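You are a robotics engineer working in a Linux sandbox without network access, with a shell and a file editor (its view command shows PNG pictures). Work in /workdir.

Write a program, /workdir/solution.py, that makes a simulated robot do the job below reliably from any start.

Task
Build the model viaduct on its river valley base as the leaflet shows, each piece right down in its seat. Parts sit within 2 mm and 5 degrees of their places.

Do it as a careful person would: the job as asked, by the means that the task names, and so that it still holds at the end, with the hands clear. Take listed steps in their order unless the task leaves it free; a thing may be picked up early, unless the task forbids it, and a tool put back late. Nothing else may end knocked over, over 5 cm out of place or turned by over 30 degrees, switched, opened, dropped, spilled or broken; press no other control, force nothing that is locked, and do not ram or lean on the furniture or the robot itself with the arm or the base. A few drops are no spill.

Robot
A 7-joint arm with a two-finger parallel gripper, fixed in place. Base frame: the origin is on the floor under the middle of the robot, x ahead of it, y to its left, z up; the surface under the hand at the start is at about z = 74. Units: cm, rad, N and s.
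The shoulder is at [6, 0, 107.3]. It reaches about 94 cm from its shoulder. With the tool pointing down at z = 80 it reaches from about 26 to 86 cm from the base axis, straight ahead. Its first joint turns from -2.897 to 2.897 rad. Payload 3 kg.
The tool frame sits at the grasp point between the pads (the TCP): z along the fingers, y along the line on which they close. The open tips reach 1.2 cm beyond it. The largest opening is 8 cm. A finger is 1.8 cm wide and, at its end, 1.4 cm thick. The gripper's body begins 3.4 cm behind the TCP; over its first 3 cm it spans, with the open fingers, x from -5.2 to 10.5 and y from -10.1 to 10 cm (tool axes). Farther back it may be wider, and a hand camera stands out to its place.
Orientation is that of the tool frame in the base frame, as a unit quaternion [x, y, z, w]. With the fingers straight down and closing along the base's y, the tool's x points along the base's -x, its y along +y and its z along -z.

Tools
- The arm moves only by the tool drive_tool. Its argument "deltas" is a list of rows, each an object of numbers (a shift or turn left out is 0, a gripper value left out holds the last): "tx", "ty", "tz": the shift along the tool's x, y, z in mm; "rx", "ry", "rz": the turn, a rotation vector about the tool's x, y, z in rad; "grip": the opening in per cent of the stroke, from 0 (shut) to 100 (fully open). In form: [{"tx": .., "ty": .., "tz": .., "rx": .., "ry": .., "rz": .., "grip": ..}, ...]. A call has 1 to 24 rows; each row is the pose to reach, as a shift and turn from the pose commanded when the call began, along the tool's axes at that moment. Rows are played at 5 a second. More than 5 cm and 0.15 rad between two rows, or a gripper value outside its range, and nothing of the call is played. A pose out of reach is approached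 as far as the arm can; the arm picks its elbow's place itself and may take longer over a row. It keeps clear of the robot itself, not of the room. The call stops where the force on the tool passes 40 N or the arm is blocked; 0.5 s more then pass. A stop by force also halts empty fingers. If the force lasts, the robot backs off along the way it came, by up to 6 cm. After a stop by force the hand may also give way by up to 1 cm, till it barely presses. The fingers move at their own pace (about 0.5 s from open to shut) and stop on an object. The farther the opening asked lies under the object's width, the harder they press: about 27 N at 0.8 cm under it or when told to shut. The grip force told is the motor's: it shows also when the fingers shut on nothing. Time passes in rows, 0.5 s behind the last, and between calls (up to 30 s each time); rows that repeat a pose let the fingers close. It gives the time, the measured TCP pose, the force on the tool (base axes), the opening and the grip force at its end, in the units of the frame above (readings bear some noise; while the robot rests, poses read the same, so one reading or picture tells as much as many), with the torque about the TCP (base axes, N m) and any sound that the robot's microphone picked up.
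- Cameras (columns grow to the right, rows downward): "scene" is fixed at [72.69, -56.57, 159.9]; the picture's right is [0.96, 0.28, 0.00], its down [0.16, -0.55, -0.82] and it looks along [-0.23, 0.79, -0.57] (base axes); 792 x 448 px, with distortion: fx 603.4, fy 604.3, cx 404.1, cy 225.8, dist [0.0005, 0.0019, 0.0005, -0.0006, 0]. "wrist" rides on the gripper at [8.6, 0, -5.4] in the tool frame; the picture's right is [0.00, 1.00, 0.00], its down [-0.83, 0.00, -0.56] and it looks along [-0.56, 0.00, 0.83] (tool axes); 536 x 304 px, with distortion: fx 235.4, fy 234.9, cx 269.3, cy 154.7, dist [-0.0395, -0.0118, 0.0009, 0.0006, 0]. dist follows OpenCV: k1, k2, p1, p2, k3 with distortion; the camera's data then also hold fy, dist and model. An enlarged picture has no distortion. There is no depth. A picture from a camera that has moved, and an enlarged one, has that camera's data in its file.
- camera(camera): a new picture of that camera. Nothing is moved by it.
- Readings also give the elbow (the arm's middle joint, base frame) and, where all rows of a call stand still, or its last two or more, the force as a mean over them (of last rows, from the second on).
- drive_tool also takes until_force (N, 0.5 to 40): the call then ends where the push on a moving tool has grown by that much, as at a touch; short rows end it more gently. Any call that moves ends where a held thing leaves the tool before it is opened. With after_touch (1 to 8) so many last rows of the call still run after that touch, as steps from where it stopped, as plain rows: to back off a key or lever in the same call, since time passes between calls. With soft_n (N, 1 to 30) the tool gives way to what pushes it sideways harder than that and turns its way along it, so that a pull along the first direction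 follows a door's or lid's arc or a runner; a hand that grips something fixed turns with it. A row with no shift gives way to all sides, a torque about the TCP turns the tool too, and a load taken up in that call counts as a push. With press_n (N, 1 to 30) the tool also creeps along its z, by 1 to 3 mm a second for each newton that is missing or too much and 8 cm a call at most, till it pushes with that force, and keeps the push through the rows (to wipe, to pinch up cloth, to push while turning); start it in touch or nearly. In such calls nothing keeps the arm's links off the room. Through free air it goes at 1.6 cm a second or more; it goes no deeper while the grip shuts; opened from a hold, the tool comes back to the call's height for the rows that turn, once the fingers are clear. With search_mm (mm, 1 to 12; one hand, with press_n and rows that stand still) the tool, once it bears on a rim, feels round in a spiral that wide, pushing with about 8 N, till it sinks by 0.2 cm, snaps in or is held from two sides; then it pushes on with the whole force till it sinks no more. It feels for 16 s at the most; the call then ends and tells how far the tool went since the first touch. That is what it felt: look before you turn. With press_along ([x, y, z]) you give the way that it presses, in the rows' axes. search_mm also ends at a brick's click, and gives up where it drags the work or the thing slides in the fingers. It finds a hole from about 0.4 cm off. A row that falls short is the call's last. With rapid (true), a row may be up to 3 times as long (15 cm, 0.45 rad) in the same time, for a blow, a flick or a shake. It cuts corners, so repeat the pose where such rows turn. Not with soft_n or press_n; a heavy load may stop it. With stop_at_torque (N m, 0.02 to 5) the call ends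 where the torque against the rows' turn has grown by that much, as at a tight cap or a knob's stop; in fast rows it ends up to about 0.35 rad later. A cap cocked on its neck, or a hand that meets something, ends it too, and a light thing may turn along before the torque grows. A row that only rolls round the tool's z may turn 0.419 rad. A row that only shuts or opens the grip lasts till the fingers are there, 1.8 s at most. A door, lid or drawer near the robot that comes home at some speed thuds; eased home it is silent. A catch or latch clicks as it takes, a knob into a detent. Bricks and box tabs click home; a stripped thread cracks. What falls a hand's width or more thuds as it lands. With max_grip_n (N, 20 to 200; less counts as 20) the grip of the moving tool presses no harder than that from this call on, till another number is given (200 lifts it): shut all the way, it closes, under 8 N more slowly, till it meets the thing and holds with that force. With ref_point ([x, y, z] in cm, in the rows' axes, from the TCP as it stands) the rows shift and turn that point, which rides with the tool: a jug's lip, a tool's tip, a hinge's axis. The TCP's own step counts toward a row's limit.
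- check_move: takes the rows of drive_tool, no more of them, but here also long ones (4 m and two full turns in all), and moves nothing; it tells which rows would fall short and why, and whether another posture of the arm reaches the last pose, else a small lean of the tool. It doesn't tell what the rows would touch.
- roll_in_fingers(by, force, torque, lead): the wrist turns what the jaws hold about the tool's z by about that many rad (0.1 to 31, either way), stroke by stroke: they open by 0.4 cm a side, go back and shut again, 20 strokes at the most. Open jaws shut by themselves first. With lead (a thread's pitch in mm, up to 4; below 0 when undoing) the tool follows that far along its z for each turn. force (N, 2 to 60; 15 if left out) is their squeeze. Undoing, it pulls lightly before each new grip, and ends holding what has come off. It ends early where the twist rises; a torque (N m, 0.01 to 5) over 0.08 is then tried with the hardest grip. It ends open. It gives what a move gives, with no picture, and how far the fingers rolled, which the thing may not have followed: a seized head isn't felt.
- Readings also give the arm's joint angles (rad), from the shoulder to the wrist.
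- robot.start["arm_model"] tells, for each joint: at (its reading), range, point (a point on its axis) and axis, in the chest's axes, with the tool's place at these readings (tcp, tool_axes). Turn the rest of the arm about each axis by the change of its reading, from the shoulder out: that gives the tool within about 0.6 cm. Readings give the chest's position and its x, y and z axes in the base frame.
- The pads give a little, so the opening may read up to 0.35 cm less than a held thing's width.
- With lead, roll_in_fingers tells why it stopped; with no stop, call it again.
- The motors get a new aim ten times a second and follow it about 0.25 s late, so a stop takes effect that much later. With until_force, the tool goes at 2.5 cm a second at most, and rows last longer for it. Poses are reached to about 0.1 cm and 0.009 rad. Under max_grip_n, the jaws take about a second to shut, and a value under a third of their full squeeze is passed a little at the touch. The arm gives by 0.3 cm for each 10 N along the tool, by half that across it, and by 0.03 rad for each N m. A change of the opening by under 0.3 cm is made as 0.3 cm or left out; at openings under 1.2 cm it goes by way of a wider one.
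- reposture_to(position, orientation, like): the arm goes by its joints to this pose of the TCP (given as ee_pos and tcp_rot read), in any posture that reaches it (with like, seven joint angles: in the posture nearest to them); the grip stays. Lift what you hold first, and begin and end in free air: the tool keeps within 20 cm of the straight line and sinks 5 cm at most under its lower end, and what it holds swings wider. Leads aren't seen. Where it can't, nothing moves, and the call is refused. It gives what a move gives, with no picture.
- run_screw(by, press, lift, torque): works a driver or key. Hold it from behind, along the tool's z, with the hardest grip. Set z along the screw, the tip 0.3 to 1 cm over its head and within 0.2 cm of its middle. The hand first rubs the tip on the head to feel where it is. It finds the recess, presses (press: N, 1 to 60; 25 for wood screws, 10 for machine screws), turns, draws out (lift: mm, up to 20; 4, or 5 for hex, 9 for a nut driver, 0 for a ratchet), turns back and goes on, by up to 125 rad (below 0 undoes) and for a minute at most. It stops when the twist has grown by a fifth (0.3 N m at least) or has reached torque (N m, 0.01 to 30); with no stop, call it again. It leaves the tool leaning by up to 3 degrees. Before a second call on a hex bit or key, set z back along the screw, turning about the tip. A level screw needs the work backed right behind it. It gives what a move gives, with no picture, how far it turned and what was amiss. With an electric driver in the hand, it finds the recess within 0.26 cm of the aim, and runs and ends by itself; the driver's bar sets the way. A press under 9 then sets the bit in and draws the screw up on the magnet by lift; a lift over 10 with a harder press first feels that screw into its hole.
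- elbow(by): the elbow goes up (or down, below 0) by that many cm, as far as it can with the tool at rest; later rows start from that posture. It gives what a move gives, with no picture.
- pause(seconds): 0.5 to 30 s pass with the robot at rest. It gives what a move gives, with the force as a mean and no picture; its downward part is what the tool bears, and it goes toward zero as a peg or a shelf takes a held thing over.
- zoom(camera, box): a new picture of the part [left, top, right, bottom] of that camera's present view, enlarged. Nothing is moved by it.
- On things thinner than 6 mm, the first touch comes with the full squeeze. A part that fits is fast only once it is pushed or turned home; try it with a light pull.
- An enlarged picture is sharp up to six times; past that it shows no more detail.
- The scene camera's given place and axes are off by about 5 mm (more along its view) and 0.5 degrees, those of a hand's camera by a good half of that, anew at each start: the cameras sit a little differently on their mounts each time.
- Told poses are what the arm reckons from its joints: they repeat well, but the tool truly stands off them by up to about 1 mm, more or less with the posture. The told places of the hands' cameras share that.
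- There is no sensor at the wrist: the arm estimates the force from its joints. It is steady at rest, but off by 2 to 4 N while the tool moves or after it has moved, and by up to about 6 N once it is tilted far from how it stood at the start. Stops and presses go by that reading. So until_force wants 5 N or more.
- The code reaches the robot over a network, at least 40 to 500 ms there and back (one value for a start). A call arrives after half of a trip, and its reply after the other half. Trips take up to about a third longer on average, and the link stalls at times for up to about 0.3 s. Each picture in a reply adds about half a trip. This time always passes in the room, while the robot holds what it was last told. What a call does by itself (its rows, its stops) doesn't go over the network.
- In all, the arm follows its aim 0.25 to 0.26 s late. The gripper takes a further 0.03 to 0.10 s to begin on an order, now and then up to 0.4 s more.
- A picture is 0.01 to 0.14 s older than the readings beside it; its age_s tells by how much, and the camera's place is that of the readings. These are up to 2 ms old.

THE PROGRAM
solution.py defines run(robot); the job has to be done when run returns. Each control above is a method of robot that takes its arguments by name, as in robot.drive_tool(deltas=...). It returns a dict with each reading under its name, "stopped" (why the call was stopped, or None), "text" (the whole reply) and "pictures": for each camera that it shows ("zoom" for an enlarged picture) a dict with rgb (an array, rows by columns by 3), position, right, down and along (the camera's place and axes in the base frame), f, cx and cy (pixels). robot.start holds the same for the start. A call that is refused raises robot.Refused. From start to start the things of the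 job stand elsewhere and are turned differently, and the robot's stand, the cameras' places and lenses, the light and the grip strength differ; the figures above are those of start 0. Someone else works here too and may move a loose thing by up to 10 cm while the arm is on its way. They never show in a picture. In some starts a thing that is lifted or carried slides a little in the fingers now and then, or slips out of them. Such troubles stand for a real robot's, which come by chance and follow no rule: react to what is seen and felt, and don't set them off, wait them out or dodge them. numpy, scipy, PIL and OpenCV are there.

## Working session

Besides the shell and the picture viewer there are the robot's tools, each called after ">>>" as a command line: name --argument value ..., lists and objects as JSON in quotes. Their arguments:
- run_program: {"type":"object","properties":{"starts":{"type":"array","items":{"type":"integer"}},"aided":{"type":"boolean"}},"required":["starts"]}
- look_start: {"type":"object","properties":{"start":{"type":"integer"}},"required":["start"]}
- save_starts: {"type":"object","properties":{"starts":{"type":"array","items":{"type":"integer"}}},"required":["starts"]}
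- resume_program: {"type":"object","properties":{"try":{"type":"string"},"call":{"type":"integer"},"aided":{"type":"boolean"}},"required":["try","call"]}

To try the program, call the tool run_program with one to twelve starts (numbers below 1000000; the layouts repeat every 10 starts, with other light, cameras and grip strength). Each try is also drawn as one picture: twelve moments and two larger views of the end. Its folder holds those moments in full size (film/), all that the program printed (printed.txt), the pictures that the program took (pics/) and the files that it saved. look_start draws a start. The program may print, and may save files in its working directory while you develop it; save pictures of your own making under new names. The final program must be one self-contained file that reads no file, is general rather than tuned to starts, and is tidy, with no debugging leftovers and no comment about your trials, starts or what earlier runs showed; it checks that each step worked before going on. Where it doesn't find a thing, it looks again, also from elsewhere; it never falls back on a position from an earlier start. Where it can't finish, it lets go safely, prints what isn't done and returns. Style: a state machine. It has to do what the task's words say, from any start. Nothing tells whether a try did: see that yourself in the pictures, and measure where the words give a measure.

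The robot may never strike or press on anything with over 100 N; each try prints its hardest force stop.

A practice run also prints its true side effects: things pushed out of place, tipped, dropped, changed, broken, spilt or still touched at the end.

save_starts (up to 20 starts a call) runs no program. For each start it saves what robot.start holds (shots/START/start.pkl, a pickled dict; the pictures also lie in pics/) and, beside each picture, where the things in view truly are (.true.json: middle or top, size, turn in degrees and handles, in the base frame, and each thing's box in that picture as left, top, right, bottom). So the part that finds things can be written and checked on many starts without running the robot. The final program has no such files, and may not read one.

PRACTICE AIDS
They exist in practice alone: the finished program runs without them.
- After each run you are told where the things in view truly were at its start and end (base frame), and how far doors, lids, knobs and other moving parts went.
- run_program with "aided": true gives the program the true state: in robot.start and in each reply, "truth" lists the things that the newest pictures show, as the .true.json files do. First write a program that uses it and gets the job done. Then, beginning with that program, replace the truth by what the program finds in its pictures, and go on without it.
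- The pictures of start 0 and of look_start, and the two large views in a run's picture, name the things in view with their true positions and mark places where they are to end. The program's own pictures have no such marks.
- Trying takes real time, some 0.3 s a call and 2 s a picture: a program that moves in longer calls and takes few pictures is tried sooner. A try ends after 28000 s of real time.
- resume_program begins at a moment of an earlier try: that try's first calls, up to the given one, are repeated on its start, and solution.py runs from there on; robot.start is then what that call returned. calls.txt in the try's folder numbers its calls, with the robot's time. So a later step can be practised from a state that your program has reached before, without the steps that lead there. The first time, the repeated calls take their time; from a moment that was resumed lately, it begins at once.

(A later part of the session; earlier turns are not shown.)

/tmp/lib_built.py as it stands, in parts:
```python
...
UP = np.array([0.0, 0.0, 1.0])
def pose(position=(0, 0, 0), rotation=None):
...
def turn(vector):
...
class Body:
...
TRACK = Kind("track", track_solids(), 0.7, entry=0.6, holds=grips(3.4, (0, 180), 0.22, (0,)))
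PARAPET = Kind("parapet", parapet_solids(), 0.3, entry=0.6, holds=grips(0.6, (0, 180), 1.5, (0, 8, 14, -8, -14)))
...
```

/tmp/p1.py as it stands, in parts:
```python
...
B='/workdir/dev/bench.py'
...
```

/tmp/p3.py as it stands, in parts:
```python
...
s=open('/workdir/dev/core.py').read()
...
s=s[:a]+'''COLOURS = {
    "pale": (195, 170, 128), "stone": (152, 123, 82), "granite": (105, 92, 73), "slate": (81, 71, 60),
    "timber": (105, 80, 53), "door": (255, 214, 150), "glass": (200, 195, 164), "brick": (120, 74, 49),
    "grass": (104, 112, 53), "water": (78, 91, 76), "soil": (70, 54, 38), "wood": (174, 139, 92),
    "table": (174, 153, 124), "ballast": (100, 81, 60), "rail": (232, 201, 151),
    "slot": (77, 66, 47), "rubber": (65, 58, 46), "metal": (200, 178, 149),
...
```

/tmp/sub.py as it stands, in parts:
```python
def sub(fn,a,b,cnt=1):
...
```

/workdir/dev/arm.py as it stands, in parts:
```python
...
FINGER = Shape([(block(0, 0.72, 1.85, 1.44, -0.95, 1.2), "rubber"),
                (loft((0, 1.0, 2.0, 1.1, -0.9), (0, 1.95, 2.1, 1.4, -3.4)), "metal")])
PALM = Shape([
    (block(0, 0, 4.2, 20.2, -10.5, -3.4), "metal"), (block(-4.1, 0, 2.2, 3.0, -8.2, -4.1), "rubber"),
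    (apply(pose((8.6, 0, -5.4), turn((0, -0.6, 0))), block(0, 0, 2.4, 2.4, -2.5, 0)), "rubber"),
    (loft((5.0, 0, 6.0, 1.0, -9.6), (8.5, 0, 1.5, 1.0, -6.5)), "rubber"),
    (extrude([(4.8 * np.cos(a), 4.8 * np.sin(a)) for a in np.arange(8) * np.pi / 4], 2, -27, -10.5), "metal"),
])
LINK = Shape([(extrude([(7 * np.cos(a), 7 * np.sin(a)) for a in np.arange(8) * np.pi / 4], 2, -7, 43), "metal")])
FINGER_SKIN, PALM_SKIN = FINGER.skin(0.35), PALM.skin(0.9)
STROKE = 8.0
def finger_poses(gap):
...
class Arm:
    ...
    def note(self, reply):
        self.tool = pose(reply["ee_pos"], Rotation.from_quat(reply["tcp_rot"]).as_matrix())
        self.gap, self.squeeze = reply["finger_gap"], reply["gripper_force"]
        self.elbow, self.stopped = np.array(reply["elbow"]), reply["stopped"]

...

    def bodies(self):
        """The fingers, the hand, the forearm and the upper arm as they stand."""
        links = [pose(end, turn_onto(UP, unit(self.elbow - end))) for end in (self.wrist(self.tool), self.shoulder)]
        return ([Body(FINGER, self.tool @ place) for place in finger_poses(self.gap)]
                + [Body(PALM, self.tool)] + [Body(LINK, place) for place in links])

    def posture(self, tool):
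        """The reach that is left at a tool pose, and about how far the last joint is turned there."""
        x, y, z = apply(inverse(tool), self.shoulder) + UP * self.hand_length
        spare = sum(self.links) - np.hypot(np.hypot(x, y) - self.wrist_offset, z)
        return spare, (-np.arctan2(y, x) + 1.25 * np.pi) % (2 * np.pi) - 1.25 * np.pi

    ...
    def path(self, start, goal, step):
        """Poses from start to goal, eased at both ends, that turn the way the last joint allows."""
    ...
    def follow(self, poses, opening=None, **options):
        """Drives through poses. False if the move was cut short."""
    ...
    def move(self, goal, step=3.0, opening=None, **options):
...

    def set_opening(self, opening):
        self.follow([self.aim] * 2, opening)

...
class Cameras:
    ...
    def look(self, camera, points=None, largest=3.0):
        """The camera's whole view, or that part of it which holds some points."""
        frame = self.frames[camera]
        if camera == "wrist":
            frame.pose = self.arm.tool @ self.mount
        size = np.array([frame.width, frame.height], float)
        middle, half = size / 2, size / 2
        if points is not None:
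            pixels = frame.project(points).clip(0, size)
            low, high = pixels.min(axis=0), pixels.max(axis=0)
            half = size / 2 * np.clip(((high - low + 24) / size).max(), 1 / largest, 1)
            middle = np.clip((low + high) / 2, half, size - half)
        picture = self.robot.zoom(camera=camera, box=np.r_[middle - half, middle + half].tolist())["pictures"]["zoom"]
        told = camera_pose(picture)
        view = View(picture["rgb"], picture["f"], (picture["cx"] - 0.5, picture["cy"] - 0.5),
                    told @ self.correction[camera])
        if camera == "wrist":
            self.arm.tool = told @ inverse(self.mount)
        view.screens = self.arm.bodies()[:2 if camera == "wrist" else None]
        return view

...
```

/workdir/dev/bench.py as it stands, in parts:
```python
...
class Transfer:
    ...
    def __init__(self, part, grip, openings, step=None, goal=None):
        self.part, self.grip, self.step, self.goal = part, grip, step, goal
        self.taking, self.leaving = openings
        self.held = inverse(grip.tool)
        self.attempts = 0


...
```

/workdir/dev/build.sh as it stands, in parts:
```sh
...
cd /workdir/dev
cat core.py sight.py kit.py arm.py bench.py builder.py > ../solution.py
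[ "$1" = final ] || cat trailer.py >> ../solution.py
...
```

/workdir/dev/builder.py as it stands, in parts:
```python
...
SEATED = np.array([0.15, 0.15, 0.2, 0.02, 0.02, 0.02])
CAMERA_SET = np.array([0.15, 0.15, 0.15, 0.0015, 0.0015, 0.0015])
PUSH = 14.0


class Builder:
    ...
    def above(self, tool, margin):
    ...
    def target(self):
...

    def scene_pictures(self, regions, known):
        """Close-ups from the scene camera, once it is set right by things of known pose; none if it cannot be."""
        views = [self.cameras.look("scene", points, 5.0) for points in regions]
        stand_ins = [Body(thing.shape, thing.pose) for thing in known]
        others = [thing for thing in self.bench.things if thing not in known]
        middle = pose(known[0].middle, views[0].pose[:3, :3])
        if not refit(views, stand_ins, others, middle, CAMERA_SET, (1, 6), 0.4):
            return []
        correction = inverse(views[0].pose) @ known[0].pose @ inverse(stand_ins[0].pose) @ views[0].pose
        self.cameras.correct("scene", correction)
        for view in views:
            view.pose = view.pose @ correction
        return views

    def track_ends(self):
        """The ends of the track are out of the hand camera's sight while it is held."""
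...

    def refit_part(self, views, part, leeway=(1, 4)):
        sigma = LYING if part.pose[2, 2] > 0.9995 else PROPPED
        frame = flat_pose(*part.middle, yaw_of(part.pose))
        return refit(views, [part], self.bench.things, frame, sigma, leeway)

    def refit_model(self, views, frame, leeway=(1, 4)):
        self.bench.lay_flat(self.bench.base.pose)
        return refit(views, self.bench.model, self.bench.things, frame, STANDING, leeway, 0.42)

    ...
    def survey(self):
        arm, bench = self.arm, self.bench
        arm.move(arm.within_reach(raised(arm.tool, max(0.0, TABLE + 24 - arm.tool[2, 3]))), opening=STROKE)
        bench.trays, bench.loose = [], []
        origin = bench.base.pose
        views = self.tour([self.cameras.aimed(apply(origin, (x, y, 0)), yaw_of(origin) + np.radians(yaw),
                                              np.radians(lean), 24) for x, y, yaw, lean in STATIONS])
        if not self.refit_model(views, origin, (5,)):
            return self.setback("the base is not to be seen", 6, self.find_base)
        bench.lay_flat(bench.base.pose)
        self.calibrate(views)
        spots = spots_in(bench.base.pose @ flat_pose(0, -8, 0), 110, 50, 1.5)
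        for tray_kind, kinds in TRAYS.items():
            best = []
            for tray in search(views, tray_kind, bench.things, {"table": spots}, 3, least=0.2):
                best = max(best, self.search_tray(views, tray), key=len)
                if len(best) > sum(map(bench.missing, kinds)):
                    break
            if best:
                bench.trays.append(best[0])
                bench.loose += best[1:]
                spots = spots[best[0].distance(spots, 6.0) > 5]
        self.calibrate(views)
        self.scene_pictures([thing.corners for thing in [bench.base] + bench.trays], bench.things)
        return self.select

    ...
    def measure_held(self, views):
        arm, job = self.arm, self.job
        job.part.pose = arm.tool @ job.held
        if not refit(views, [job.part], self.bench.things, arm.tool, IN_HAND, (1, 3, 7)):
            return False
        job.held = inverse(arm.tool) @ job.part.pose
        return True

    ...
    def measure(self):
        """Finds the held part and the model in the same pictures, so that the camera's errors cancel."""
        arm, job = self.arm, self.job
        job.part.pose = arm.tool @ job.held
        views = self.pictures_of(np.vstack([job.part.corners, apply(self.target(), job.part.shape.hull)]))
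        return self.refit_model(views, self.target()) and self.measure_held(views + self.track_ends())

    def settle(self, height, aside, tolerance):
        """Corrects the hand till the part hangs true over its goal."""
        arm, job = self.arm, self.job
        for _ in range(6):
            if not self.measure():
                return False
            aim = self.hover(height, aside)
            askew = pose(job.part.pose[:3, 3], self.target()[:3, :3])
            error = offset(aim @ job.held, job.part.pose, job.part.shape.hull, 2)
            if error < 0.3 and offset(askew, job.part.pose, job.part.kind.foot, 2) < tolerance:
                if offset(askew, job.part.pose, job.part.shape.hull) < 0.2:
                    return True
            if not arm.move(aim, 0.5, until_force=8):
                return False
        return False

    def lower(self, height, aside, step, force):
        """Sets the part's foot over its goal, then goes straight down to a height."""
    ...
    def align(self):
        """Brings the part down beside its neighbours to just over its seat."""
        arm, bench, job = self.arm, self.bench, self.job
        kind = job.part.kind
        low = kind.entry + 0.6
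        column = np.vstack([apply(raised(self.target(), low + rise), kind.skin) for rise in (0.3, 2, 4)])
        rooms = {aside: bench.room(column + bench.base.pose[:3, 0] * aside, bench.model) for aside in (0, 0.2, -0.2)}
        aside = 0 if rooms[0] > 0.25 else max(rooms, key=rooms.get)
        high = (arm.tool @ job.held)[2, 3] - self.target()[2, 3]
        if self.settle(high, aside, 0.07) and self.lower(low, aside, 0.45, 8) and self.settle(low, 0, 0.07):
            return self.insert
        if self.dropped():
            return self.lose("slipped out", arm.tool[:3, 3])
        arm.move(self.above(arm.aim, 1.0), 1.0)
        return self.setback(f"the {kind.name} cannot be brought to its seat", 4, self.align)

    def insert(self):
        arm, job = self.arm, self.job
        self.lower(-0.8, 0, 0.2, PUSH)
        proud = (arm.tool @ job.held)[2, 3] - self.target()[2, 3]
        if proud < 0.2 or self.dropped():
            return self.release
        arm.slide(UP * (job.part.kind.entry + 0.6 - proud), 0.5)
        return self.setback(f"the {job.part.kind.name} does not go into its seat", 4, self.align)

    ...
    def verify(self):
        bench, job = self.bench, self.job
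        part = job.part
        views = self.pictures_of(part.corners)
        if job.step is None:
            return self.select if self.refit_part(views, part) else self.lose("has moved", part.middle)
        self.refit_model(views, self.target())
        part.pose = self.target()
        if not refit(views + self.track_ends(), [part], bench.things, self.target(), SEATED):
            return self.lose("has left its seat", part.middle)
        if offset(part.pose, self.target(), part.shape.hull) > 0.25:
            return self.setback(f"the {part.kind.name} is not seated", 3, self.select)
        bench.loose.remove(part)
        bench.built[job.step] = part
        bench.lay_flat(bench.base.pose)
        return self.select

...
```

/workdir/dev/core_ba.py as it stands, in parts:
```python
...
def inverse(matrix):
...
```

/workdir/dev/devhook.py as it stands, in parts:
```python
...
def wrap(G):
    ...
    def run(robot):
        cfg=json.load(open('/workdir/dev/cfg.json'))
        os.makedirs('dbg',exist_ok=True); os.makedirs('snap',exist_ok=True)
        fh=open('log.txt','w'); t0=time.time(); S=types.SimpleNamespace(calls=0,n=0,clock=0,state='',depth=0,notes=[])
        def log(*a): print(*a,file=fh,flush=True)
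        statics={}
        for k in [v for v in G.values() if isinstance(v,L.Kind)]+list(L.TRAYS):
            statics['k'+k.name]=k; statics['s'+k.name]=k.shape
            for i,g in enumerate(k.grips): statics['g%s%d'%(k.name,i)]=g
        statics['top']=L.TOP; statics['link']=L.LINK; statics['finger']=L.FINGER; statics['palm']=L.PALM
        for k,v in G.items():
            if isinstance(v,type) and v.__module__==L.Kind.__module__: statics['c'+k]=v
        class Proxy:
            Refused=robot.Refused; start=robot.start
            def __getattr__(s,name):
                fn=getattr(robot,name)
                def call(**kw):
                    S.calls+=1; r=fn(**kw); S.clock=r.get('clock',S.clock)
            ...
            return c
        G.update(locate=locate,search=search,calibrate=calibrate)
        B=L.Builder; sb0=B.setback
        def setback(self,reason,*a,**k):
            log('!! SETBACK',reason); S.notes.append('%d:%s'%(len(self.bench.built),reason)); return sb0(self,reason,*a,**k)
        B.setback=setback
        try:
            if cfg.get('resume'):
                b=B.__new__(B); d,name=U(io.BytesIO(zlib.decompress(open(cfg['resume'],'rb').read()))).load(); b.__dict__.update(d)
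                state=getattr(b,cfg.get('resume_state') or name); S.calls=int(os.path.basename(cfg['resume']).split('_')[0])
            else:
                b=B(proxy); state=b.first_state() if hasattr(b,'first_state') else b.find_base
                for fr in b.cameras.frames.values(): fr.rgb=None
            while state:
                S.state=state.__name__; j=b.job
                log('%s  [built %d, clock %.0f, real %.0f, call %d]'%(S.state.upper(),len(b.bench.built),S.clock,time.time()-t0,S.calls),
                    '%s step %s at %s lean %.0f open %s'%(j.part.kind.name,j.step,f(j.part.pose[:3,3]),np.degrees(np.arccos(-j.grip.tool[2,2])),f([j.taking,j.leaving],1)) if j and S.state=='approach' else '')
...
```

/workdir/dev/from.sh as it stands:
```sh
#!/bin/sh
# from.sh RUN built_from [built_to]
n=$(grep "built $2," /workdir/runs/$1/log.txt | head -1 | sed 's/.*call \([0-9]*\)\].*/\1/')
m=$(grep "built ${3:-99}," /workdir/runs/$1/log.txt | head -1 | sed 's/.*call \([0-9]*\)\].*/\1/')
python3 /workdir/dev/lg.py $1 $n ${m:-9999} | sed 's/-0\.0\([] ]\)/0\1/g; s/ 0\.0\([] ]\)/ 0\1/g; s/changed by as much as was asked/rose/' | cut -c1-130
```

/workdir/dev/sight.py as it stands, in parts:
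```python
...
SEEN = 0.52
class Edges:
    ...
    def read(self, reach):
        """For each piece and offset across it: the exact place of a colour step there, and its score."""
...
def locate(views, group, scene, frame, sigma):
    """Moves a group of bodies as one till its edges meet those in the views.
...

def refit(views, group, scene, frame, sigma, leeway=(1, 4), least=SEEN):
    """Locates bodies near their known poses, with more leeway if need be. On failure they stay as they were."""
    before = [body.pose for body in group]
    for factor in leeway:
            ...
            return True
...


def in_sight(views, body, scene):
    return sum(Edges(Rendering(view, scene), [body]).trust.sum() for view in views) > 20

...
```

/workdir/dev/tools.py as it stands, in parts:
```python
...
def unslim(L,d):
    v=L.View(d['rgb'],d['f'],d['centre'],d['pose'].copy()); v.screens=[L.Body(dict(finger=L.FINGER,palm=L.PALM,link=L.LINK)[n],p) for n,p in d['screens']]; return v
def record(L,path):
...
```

```bash
cd /workdir; cat >> dev/sub.py <<'EOF'
def cut(fn,a,b,new):
    fn='/workdir/dev/'+fn; s=open(fn).read(); i=s.index(a); j=s.index(b,i) if b else len(s); open(fn,'w').write(s[:i]+new+s[j:])
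EOF
cat > /tmp/p5.py <<'EOF'
import sys; sys.path.insert(0,'/workdir/dev')
from sub import *
cut('sight.py','def refit(','def in_sight','''def refit(views, group, scene, frame, sigma, leeway=(1, 4), lenience=0.07):
    """Locates bodies near their known poses, with more leeway if need be. On failure they stay as they were.

    A fit that needs no leeway is believed on less evidence."""
    before = [body.pose for body in group]
    for factor in leeway:
        quality = locate(views, group, scene, frame, np.where(sigma < 0, -sigma, sigma * factor))
        if 0.25 < quality and (factor > 1 or quality < 0.7):
            quality = locate(views, group, scene, group[0].pose @ inverse(before[0]) @ frame, np.abs(sigma) / 2)
        if quality > SEEN - lenience * (factor == 1):
            return True
        for body, place in zip(group, before):
            body.pose = place
    return False


''')
cut('arm.py','LINK = ','FINGER_SKIN, PALM','')
cut('arm.py','    def bodies(self)','    def posture','')
sub('arm.py','self.elbow, self.stopped = np.array(reply["elbow"]), reply["stopped"]','self.stopped = reply["stopped"]')
sub('arm.py','view.screens = self.arm.bodies()[:2 if camera == "wrist" else None]','view.screens = [Body(FINGER, self.arm.tool @ place) for place in finger_poses(self.arm.gap)]')
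sub('arm.py','''    def set_opening(''','''    def nudge(self, goal, axis):
        """A fine correction. The arm skips or rounds up tiny steps, so it goes by way of a small roll about an axis."""
        detour = pose(goal[:3, 3] + UP * 0.25, turn(axis * 0.03) @ goal[:3, :3])
        return self.follow(self.path(self.aim, detour, 0.5) + [goal], until_force=8)

    def set_opening(''')
cut('builder.py','    def scene_pictures','    def refit_part','')
cut('builder.py','CAMERA_SET','PUSH','')
cut('builder.py','        self.scene_pictures([thing','        return self.select','')
sub('builder.py','views + self.track_ends()','views',2)
sub('builder.py','STANDING, leeway, 0.42)','STANDING, leeway)')
sub('builder.py','IN_HAND, (1, 3, 7))','IN_HAND, (1, 3, 7), 0.17)')
sub('builder.py','self.target(), SEATED)','self.target(), SEATED, lenience=0.17)')
sub('builder.py','if not arm.move(aim, 0.5, until_force=8):','if not arm.nudge(aim, self.bench.base.pose[:3, 0]):')
sub('builder.py','''        aside = 0 if rooms[0] > 0.25 else max(rooms, key=rooms.get)
''','''        aside = 0 if rooms[0] > 0.25 else max(rooms, key=rooms.get)
        aside += 0.05 * DITHER[job.bumps % len(DITHER)]
''')
sub('builder.py','''        arm.move(self.above(arm.aim, 1.0), 1.0)
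''','''        job.bumps += 1
        arm.move(self.above(arm.aim, 1.0), 1.0)
''')
sub('builder.py','''        self.lower(-0.8, 0, 0.2, PUSH)
''','''        self.lower(-0.8, 0.2 * DITHER[job.pushes] * (job.part.kind in (TRACK, PARAPET)), 0.2, PUSH)
        job.pushes += 1
''')
sub('builder.py','PUSH = 14.0','PUSH = 14.0\nDITHER = (0, -1, 1, -2, 2)')
sub('bench.py','self.attempts = 0','self.bumps = self.pushes = 0')
sub('devhook.py',"statics['link']=L.LINK; ","")
sub('tools.py',"dict(finger=L.FINGER,palm=L.PALM,link=L.LINK)[n]","L.FINGER if n=='finger' else L.PALM")
sub('devhook.py',"return b0" if False else "                b=B.__new__(B); d,name","                b=B.__new__(B); d,name")
sub('devhook.py',"                state=getattr(b,cfg.get('resume_state')","                if b.job: b.job.__dict__.setdefault('bumps',0); b.job.__dict__.setdefault('pushes',0)\n                state=getattr(b,cfg.get('resume_state')")
EOF
python3 /tmp/p5.py; dev/build.sh dev; ls runs/013_start4/snap | tail -14 | tr '\n' ' '; sed -n '182,185p' runs/013_start4/calls.txt | cut -c1-150; head -3 runs/013_start4/calls.txt | cut -c1-150
```

```text
1452 ../solution.py
0129_select.pkl 0135_align.pkl 0146_select.pkl 0153_align.pkl 0164_select.pkl 0170_align.pkl 0174_align.pkl 0184_select.pkl 0192_align.pkl 0223_align.pkl 0254_align.pkl 0265_align.pkl 0276_align.pkl 0287_align.pkl 182 339.3 s drive_tool
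183 339.5 s zoom
184 339.8 s zoom
185 344.2 s drive_tool
1 0.1 s zoom
2 3.2 s drive_tool
3 6.5 s drive_tool
```

```bash
cd /workdir; echo '{"overlay":1,"record":1,"joints":1,"max_setbacks":7,"resume":"/workdir/runs/013_start4/snap/0184_select.pkl"}' > dev/cfg.json
```

```text
(no output)
```

>>> resume_program --try "013_start4" --call 184

```text
start 4: the program ran to its end; ended at 486 s after 96 calls; force stops 0; side effects: none; picture: runs/014_start4/film.png
truly, at the start (base frame, cm): river valley base middle [45.0, 59.3, 76.2], turned -50.0 degrees; pier footing middle [52.2, 21.7, 76.1], turned -36.0 degrees; viaduct pier middle [59.9, 28.9, 77.6], turned -36.0 degrees; viaduct abutment middle [65.2, 37.4, 81.9], turned -36.0 degrees; pier footing middle [57.3, 18.1, 76.1], turned -36.0 degrees; viaduct pier middle [66.4, 24.2, 77.6], turned -36.0 degrees; viaduct abutment middle [72.6, 32.0, 81.9], turned -36.0 degrees; viaduct arch middle [0.8, 75.9, 77.9], turned -63.0 degrees; viaduct arch middle [10.1, 80.6, 77.9], turned -63.0 degrees; viaduct arch middle [19.3, 85.4, 77.9], turned -63.0 degrees; ballasted track middle [28.1, 43.9, 75.2], turned -49.0 degrees; brick parapet middle [22.8, 57.8, 76.0], turned -49.0 degrees; brick parapet middle [32.0, 47.3, 76.0], turned -49.0 degrees; brick parapet middle [41.2, 36.7, 76.0], turned -49.0 degrees; brick parapet middle [25.5, 60.2, 76.0], turned -49.0 degrees; brick parapet middle [34.7, 49.6, 76.0], turned -49.0 degrees
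truly, at the end (base frame, cm): river valley base middle [45.0, 59.4, 76.2], turned -50.0 degrees; pier footing middle [43.1, 64.8, 76.9], turned -50.0 degrees; viaduct pier middle [43.1, 64.8, 80.6], turned -50.0 degrees; viaduct abutment middle [35.4, 73.9, 84.9], turned 130.0 degrees; pier footing middle [50.0, 56.5, 76.9], turned -50.0 degrees; viaduct pier middle [50.0, 56.5, 80.6], turned -50.0 degrees; viaduct abutment middle [57.7, 47.4, 84.9], turned -50.0 degrees; viaduct arch middle [39.6, 69.0, 86.4], turned -50.0 degrees; viaduct arch middle [53.5, 52.4, 86.4], turned -50.0 degrees; viaduct arch middle [46.6, 60.7, 86.4], turned -50.0 degrees; ballasted track middle [46.6, 60.6, 90.3], turned -50.0 degrees; brick parapet middle [41.4, 70.5, 90.5], turned -50.0 degrees; brick parapet middle [48.3, 62.2, 90.5], turned -50.0 degrees; brick parapet middle [41.2, 36.7, 76.0], turned -49.0 degrees; brick parapet middle [55.3, 53.9, 90.5], turned -50.0 degrees; brick parapet middle [34.7, 49.6, 76.0], turned -49.0 degrees
ides, expected = template(kind, rest, backdrop, int(sector))
                       ~~~~~~~~^^^^^^^^^^^^^^^^^^^^^^^^^^^^^^^^^^^
  File "solution.py", line 519, in template
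    inner, outer = (sample(image, (pixels + side * 4 * normal)[None])[0] for side in (-1, 1))
    ^^^^^^^^^^^^
  File "solution.py", line 519, in <genexpr>
    inner, outer = (sample(image, (pixels + side * 4 * normal)[None])[0] for side in (-1, 1))
                    ~~~~~~^^^^^^^^^^^^^^^^^^^^^^^^^^^^^^^^^^^^^^^^^^^
  File "solution.py", line 228, in sample
    return cv2.remap(image, pixels.astype(np.float32), None, cv2.INTER_LINEAR, borderMode=cv2.BORDER_REPLICATE)
           ~~~~~~~~~^^^^^^^^^^^^^^^^^^^^^^^^^^^^^^^^^^^^^^^^^^^^^^^^^^^^^^^^^^^^^^^^^^^^^^^^^^^^^^^^^^^^^^^^^^^
cv2.error: OpenCV(4.12.0) /io/opencv/modules/imgproc/src/imgwarp.cpp:1703: error: (-215:Assertion failed) !_map1.empty() in function 'remap'
```

```bash
cd /workdir; dev/from.sh 014_start4 9 | grep -vE "^(GRASP|CARRY|RELEASE|SELECT)|base q=0.[6-9]" | cut -c1-115 | head -150
```

```text
LOOK_AT_END b9 t0
   #185 n=15  -> [39.29 31.08 82.70] yaw-49.0 lean0.1 F[0.7 1.7 -0.6] gap7.58/0
   L001 track q=0.57 d=[-0.03 -0.04 -0.01] r=[0 0 0.1]
   L002 track q=0.58 d=[-0.00 0.00 -0.00] r=[0 0 0]
APPROACH b9 t344 track step 9 at [28.04 43.85 74.55] lean 0 open [5.2 5.2]
   #187 n=8  -> [28.05 43.81 80.20] yaw-49.0 lean0.0 F[2.1 1.8 1.0] gap5.18/0
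   L003 track q=0.69 d=[-0.02 0.02 0.04] r=[0.0 -0.1 -0.1]
   L004 track q=0.81 d=[-0.01 0.00 0.01] r=[0.0 0 0]
   #189 n=10 uf8 -> [28.04 43.88 75.87] yaw-49.0 lean0.0 F[1.2 1.1 0.3] gap5.18/0
   #190 n=2  -> [28.01 43.85 75.88] yaw-49.0 lean0.0 F[2.5 1.2 -0.6] gap3.39/23
   #191 n=3  -> [27.99 43.82 77.43] yaw-49.0 lean0.0 F[0.7 0.1 -1.2] gap3.39/23
   #192 n=18  -> [46.53 60.62 94.49] yaw-49.9 lean0.3 F[2.7 2.1 0.3] gap3.39/23
ALIGN b9 t357
   L005 base q=0.58 d=[-0.04 0.01 0.03] r=[-0.1 0 -0.1]
   L007 track q=0.77 d=[0.00 0.04 -0.03] r=[-0.1 0.1 0]
   #195 n=2 uf8 -> [46.49 60.66 94.52] yaw-49.9 lean0.1 F[1.2 0.4 -1.6] gap3.39/23
   L009 track q=0.84 d=[0.00 0.00 -0.00] r=[-0.1 0 0]
   #198 n=2 uf8 -> [46.53 60.59 94.53] yaw-50.4 lean0.4 F[1.8 0.8 -0.6] gap3.39/23
   L011 track q=0.85 d=[-0.00 -0.00 -0.02] r=[-0.1 -0.1 0]
   #201 n=2 uf8 -> [46.55 60.62 94.43] yaw-50.0 lean0.3 F[0.9 1.5 -1.4] gap3.39/23
   L013 track q=0.64 d=[0.00 0.00 0.02] r=[0.1 0.1 0]
   L014 track q=0.75 d=[0.00 0.00 0.00] r=[0.0 0 0]
   #204 n=2 uf8 -> [46.55 60.64 94.49] yaw-50.0 lean0.3 F[1.6 1.7 -0.5] gap3.39/23
   L016 track q=0.64 d=[0.00 0.00 0.00] r=[0.0 0 0.0]
   L017 track q=0.74 d=[0.00 0.00 -0.00] r=[0.0 0 0]
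   #207 n=2 uf8 -> [46.52 60.62 94.53] yaw-50.3 lean0.3 F[2.3 1.1 -0.2] gap3.39/24
   L019 track q=0.83 d=[-0.00 -0.01 -0.01] r=[-0.1 -0.1 0]
   #210 n=8 uf8 -> [46.61 60.53 92.14] yaw-50.3 lean0.1 F[0.0 1.4 0.3] gap3.39/23
   L021 track q=0.88 d=[0.00 0.01 0.00] r=[0.1 0 0]
   #213 n=2 uf8 -> [46.61 60.57 92.22] yaw-50.3 lean0.3 F[2.5 1.3 -1.5] gap3.39/24
   L023 track q=0.88 d=[-0.00 -0.00 -0.01] r=[0.1 0 0.0]
   #216 n=2 uf8 -> [46.62 60.62 92.14] yaw-50.1 lean0.2 F[1.8 0.3 -1.0] gap3.39/23
   L025 track q=0.82 d=[0.00 0.01 0.04] r=[0.0 0 0]
INSERT b9 t376
   #219 n=13 uf14.0 -> [46.60 60.68 90.97] yaw-50.1 lean0.1 F[-1.5 -2.6 10.6] gap3.39/23
   #220 n=2  -> [46.68 60.72 90.97] yaw-50.1 lean0.1 F[1.2 1.6 -0.5] gap5.18/0
   #221 n=3  -> [46.56 60.62 93.46] yaw-50.1 lean0.1 F[1.3 2.5 0] gap5.18/0
VERIFY b9 t384
   L027 track q=0.68 d=[0.00 -0.00 -0.02] r=[0.3 -0.3 0]
   L028 track q=0.78 d=[-0.00 0.00 -0.01] r=[0.1 -0.1 0]
APPROACH b10 t384 parapet step 10 at [22.77 57.88 75.21] lean 8 open [2.4 2.4]
   #224 n=15  -> [22.70 57.85 80.28] yaw-48.7 lean8.0 F[0.3 0.6 -0.1] gap2.37/0
   L029 parapet q=0.69 d=[0.08 -0.05 0.01] r=[0 0 0.0]
   L030 parapet q=0.69 d=[0.00 0.00 0.00] r=[0 0 0.0]
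   #226 n=6 uf8 -> [22.77 57.74 77.89] yaw-48.7 lean8.0 F[0.9 1.5 0.1] gap2.37/0
   #227 n=2  -> [22.77 57.73 77.90] yaw-49.2 lean8.0 F[0.4 1.8 -0.3] gap0.58/24
   #228 n=3  -> [22.73 57.71 79.36] yaw-49.2 lean8.0 F[1.5 0.8 -0.3] gap0.58/23
   #229 n=17  -> [41.34 70.28 96.40] yaw-50.1 lean8.1 F[2.1 0.7 0.5] gap0.58/24
ALIGN b10 t398
   L032 parapet q=0.35 d=[-0.01 0.05 -0.04] r=[0.0 -0.1 0]
   L033 parapet q=0.48 d=[0.00 0.00 -0.00] r=[0.0 0 0]
   #232 n=9 uf8 -> [41.58 70.22 93.60] yaw-50.1 lean8.1 F[1.1 1.4 -0.4] gap0.58/23
   L035 parapet q=0.45 d=[0.06 -0.00 -0.05] r=[0.1 0.4 0.1]
   L036 parapet q=0.49 d=[0.02 -0.00 -0.01] r=[0.0 0.1 0]
INSERT b10 t402
   #235 n=14 uf14.0 -> [41.39 70.43 92.35] yaw-50.1 lean8.2 F[-0.4 -0.6 11.5] gap0.58/23
   #236 n=2  -> [41.37 70.41 92.36] yaw-50.1 lean8.2 F[0.2 1.1 0.5] gap2.37/0
   #237 n=3  -> [41.32 70.43 94.49] yaw-50.1 lean8.2 F[0.5 2.5 0.3] gap2.37/0
VERIFY b10 t410
   L038 parapet q=0.42 d=[-0.04 0.02 0.02] r=[-0.2 0.2 -0.2]
   L039 parapet q=0.37 d=[-0.01 -0.00 0.00] r=[0 0.1 0]
APPROACH b11 t410 parapet step 11 at [25.52 60.21 75.21] lean 0 open [2.4 2.4]
   #240 n=14  -> [25.42 60.21 80.08] yaw-48.9 lean0.3 F[0.3 -1.4 -0.5] gap2.37/0
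   L040 parapet q=0.58 d=[0.02 -0.05 0.01] r=[0.0 0 0]
   L041 parapet q=0.56 d=[0.00 0.00 0.00] r=[0 0 0]
   #242 n=6 uf8 -> [25.50 60.22 77.78] yaw-49.0 lean0.2 F[1.9 0.3 -0.1] gap2.37/0
   #243 n=2  -> [25.50 60.21 77.78] yaw-49.0 lean0.2 F[1.9 0 -0.2] gap0.54/23
   #244 n=3  -> [25.51 60.16 79.26] yaw-49.0 lean0.3 F[-0.4 0.2 -0.4] gap0.54/23
   #245 n=19  -> [55.37 53.82 96.28] yaw-50.1 lean0.3 F[1.6 0.9 1.2] gap0.54/23
ALIGN b11 t424
   L044 parapet q=0.51 d=[-0.02 -0.02 -0.02] r=[0.1 0.2 0.1]
   L045 parapet q=0.52 d=[0.00 -0.00 -0.00] r=[0.0 0 0.0]
   #248 n=9 uf8 -> [55.15 54.01 93.39] yaw-50.1 lean0.1 F[0.9 1.9 -0.6] gap0.54/23
   L048 parapet q=0.68 d=[0.03 -0.00 -0.02] r=[-0.1 0.1 0]
   L049 parapet q=0.69 d=[0.00 -0.00 -0.00] r=[0 0 0.0]
INSERT b11 t428
   #251 n=14 uf14.0 -> [55.27 53.90 92.22] yaw-50.1 lean0.4 F[0.3 -2.0 12.2] gap0.54/23
   #252 n=2  -> [55.24 53.87 92.24] yaw-50.1 lean0.3 F[0.9 0.8 0] gap2.43/0
   #253 n=3  -> [55.27 53.85 94.36] yaw-50.1 lean0.2 F[0.4 1.3 1.0] gap2.43/0
VERIFY b11 t437
   L052 parapet q=0.42 d=[-0.01 0.04 0.03] r=[-0.1 0.1 0.2]
   L053 parapet q=0.48 d=[-0.00 0.00 0.00] r=[0 0 0.0]
APPROACH b12 t437 parapet step 12 at [32.02 47.28 75.22] lean 0 open [2.4 2.4]
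   #256 n=15  -> [31.98 47.36 80.14] yaw-49.1 lean0.1 F[1.0 0.3 -0.1] gap2.43/0
   L054 parapet q=0.74 d=[0.02 -0.06 0.01] r=[0.0 0 0]
   #258 n=6 uf8 -> [31.96 47.26 77.72] yaw-49.2 lean0.1 F[1.6 1.2 0.6] gap2.43/0
   #259 n=2  -> [31.96 47.26 77.73] yaw-48.7 lean0.1 F[1.2 2.3 0.8] gap0.54/23
   #260 n=3  -> [31.95 47.23 79.21] yaw-48.7 lean0.2 F[1.4 2.0 -1.4] gap0.54/23
   #261 n=16  -> [48.41 62.10 96.03] yaw-50.1 lean0.3 F[1.9 0.6 -0.7] gap0.54/23
ALIGN b12 t451
   L056 parapet q=0.55 d=[0.01 -0.01 0.02] r=[0 -0.5 -0.1]
   L057 parapet q=0.55 d=[-0.00 -0.00 -0.00] r=[0 0 0]
   #264 n=8 uf8 -> [48.29 62.14 93.47] yaw-50.1 lean0.3 F[1.2 0.4 1.3] gap0.54/23
   L058 base q=0.59 d=[0.02 -0.05 0.05] r=[0.3 -0.1 0]
   L060 parapet q=0.63 d=[0.03 -0.00 -0.04] r=[0.0 0.2 -0.1]
   L061 parapet q=0.63 d=[0.01 -0.00 -0.01] r=[0.0 0 0]
INSERT b12 t455
   #267 n=14 uf14.0 -> [48.37 62.22 92.27] yaw-50.1 lean0.2 F[1.7 -1.4 12.4] gap0.54/23
   #268 n=2  -> [48.36 62.22 92.28] yaw-50.1 lean0.2 F[1.3 -0.1 1.0] gap2.43/0
   #269 n=3  -> [48.29 62.10 94.41] yaw-50.1 lean0.3 F[0.9 0.1 0.2] gap2.43/0
VERIFY b12 t463
   L064 parapet q=0.11 d=[-0.04 0.03 0.03] r=[-0.1 -0.2 0]
   L065 parapet q=0.25 d=[0.08 -0.77 0.29] r=[4.2 -0.9 0.3]
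   L066 parapet q=0.29 d=[0.00 -0.00 -0.00] r=[0.0 0 0]
!! SETBACK the parapet has left its seat
SEEK b12 t463
   #272 n=1  -> [48.29 62.11 94.67] yaw-50.1 lean0.3 F[1.3 1.6 -0.7] gap7.97/0
   #273 n=6  -> [51.66 53.30 95.84] yaw-69.3 lean0.1 F[0.3 0.9 -0.2] gap7.97/0
   #275 n=20  -> [39.10 60.36 95.87] yaw-169.2 lean0.2 F[1.1 0.4 0.7] gap7.97/0
   #277 n=24  -> [41.75 63.94 95.95] yaw-41.3 lean0.2 F[0.0 -0.6 0.1] gap7.97/0
   #278 n=24  -> [44.59 67.75 95.90] yaw96.6 lean0.3 F[0.6 0.1 -0.8] gap7.97/0
   #279 n=2  -> [44.70 67.84 96.05] yaw100.4 lean0.1 F[-0.6 0.3 0.6] gap7.97/0
   L067 parapet q=0.78 d=[0.01 -0.03 0.02] r=[0.0 0 0.1]
   L068 parapet q=0.64 d=[0.05 -0.03 0.02] r=[0 0 -0.2]
   L069 parapet q=0.85 d=[0.01 0.00 0.00] r=[0 0 0]
   L070 parapet q=0.79 d=[-0.01 -0.06 0.01] r=[0.0 0 0.2]
Traceback (most recent call last):
  File "/workdir/dev/devhook.py", line 93, in run
    state=b.advance(state) if hasattr(b,'advance') else state()
                                                        ~~~~~^^
  File "solution.py", line 1263, in seek
    bench.loose += search(views, kind, bench.things, ground, bench.missing(kind),
                   ~~~~~~^^^^^^^^^^^^^^^^^^^^^^^^^^^^^^^^^^^^^^^^^^^^^^^^^^^^^^^^
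  File "/workdir/dev/devhook.py", line 60, in search
    try: r=search0(views,kind,scene,spots,*a,**k)
           ~~~~~~~^^^^^^^^^^^^^^^^^^^^^^^^^^^^^^^
  File "solution.py", line 573, in search
    scores = scan(views, kind, rest, backdrop, spots, turns)
  File "solution.py", line 546, in scan
    *sides, expected = template(kind, rest, backdrop, int(sector))
                       ~~~~~~~~^^^^^^^^^^^^^^^^^^^^^^^^^^^^^^^^^^^
  File "solution.py", line 519, in template
    inner, outer = (sample(image, (pixels + side * 4 * normal)[None])[0] for side in (-1, 1))
    ^^^^^^^^^^^^
  File "solution.py", line 519, in <genexpr>
    inner, outer = (sample(image, (pixels + side * 4 * normal)[None])[0] for side in (-1, 1))
                    ~~~~~~^^^^^^^^^^^^^^^^^^^^^^^^^^^^^^^^^^^^^^^^^^^
  File "solution.py", line 228, in sample
    return cv2.remap(image, pixels.astype(np.float32), None, cv2.INTER_LINEAR, borderMode=cv2.BORDER_REPLICATE)
           ~~~~~~~~~^^^^^^^^^^^^^^^^^^^^^^^^^^^^^^^^^^^^^^^^^^^^^^^^^^^^^^^^^^^^^^^^^^^^^^^^^^^^^^^^^^^^^^^^^^^
cv2.error: OpenCV(4.12.0) /io/opencv/modules/imgproc/src/imgwarp.cpp:1703: error: (-215:Assertion failed) !_map1.em
```

```bash
cd /workdir; ls; ls dev; cat dev/cfg.json; wc -l dev/*.py; cat dev/build.sh
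```

```text
__pycache__
dev
mont.py
pics
runs
shots
solution.py
start0
__pycache__
arm.py
ba.py
ba_state.pkl
bench.py
build.sh
builder.py
cfg.json
core.py
core_ba.py
devhook.py
dims.json
from.sh
kit.py
lg.py
mv.py
ortho.py
pmodel.py
sight.py
sub.py
tools.py
trailer.py
{"overlay":1,"record":1,"joints":1,"max_setbacks":7,"resume":"/workdir/runs/013_start4/snap/0184_select.pkl"}
   188 dev/arm.py
    57 dev/ba.py
   158 dev/bench.py
   353 dev/builder.py
   289 dev/core.py
   317 dev/core_ba.py
    99 dev/devhook.py
   157 dev/kit.py
    12 dev/lg.py
    28 dev/mv.py
    13 dev/ortho.py
    74 dev/pmodel.py
   300 dev/sight.py
     5 dev/sub.py
    41 dev/tools.py
     7 dev/trailer.py
  2098 total
#!/bin/sh
# build.sh dev|final
cd /workdir/dev
cat core.py sight.py kit.py arm.py bench.py builder.py > ../solution.py
[ "$1" = final ] || cat trailer.py >> ../solution.py
python3 -m py_compile ../solution.py && wc -l ../solution.py
```

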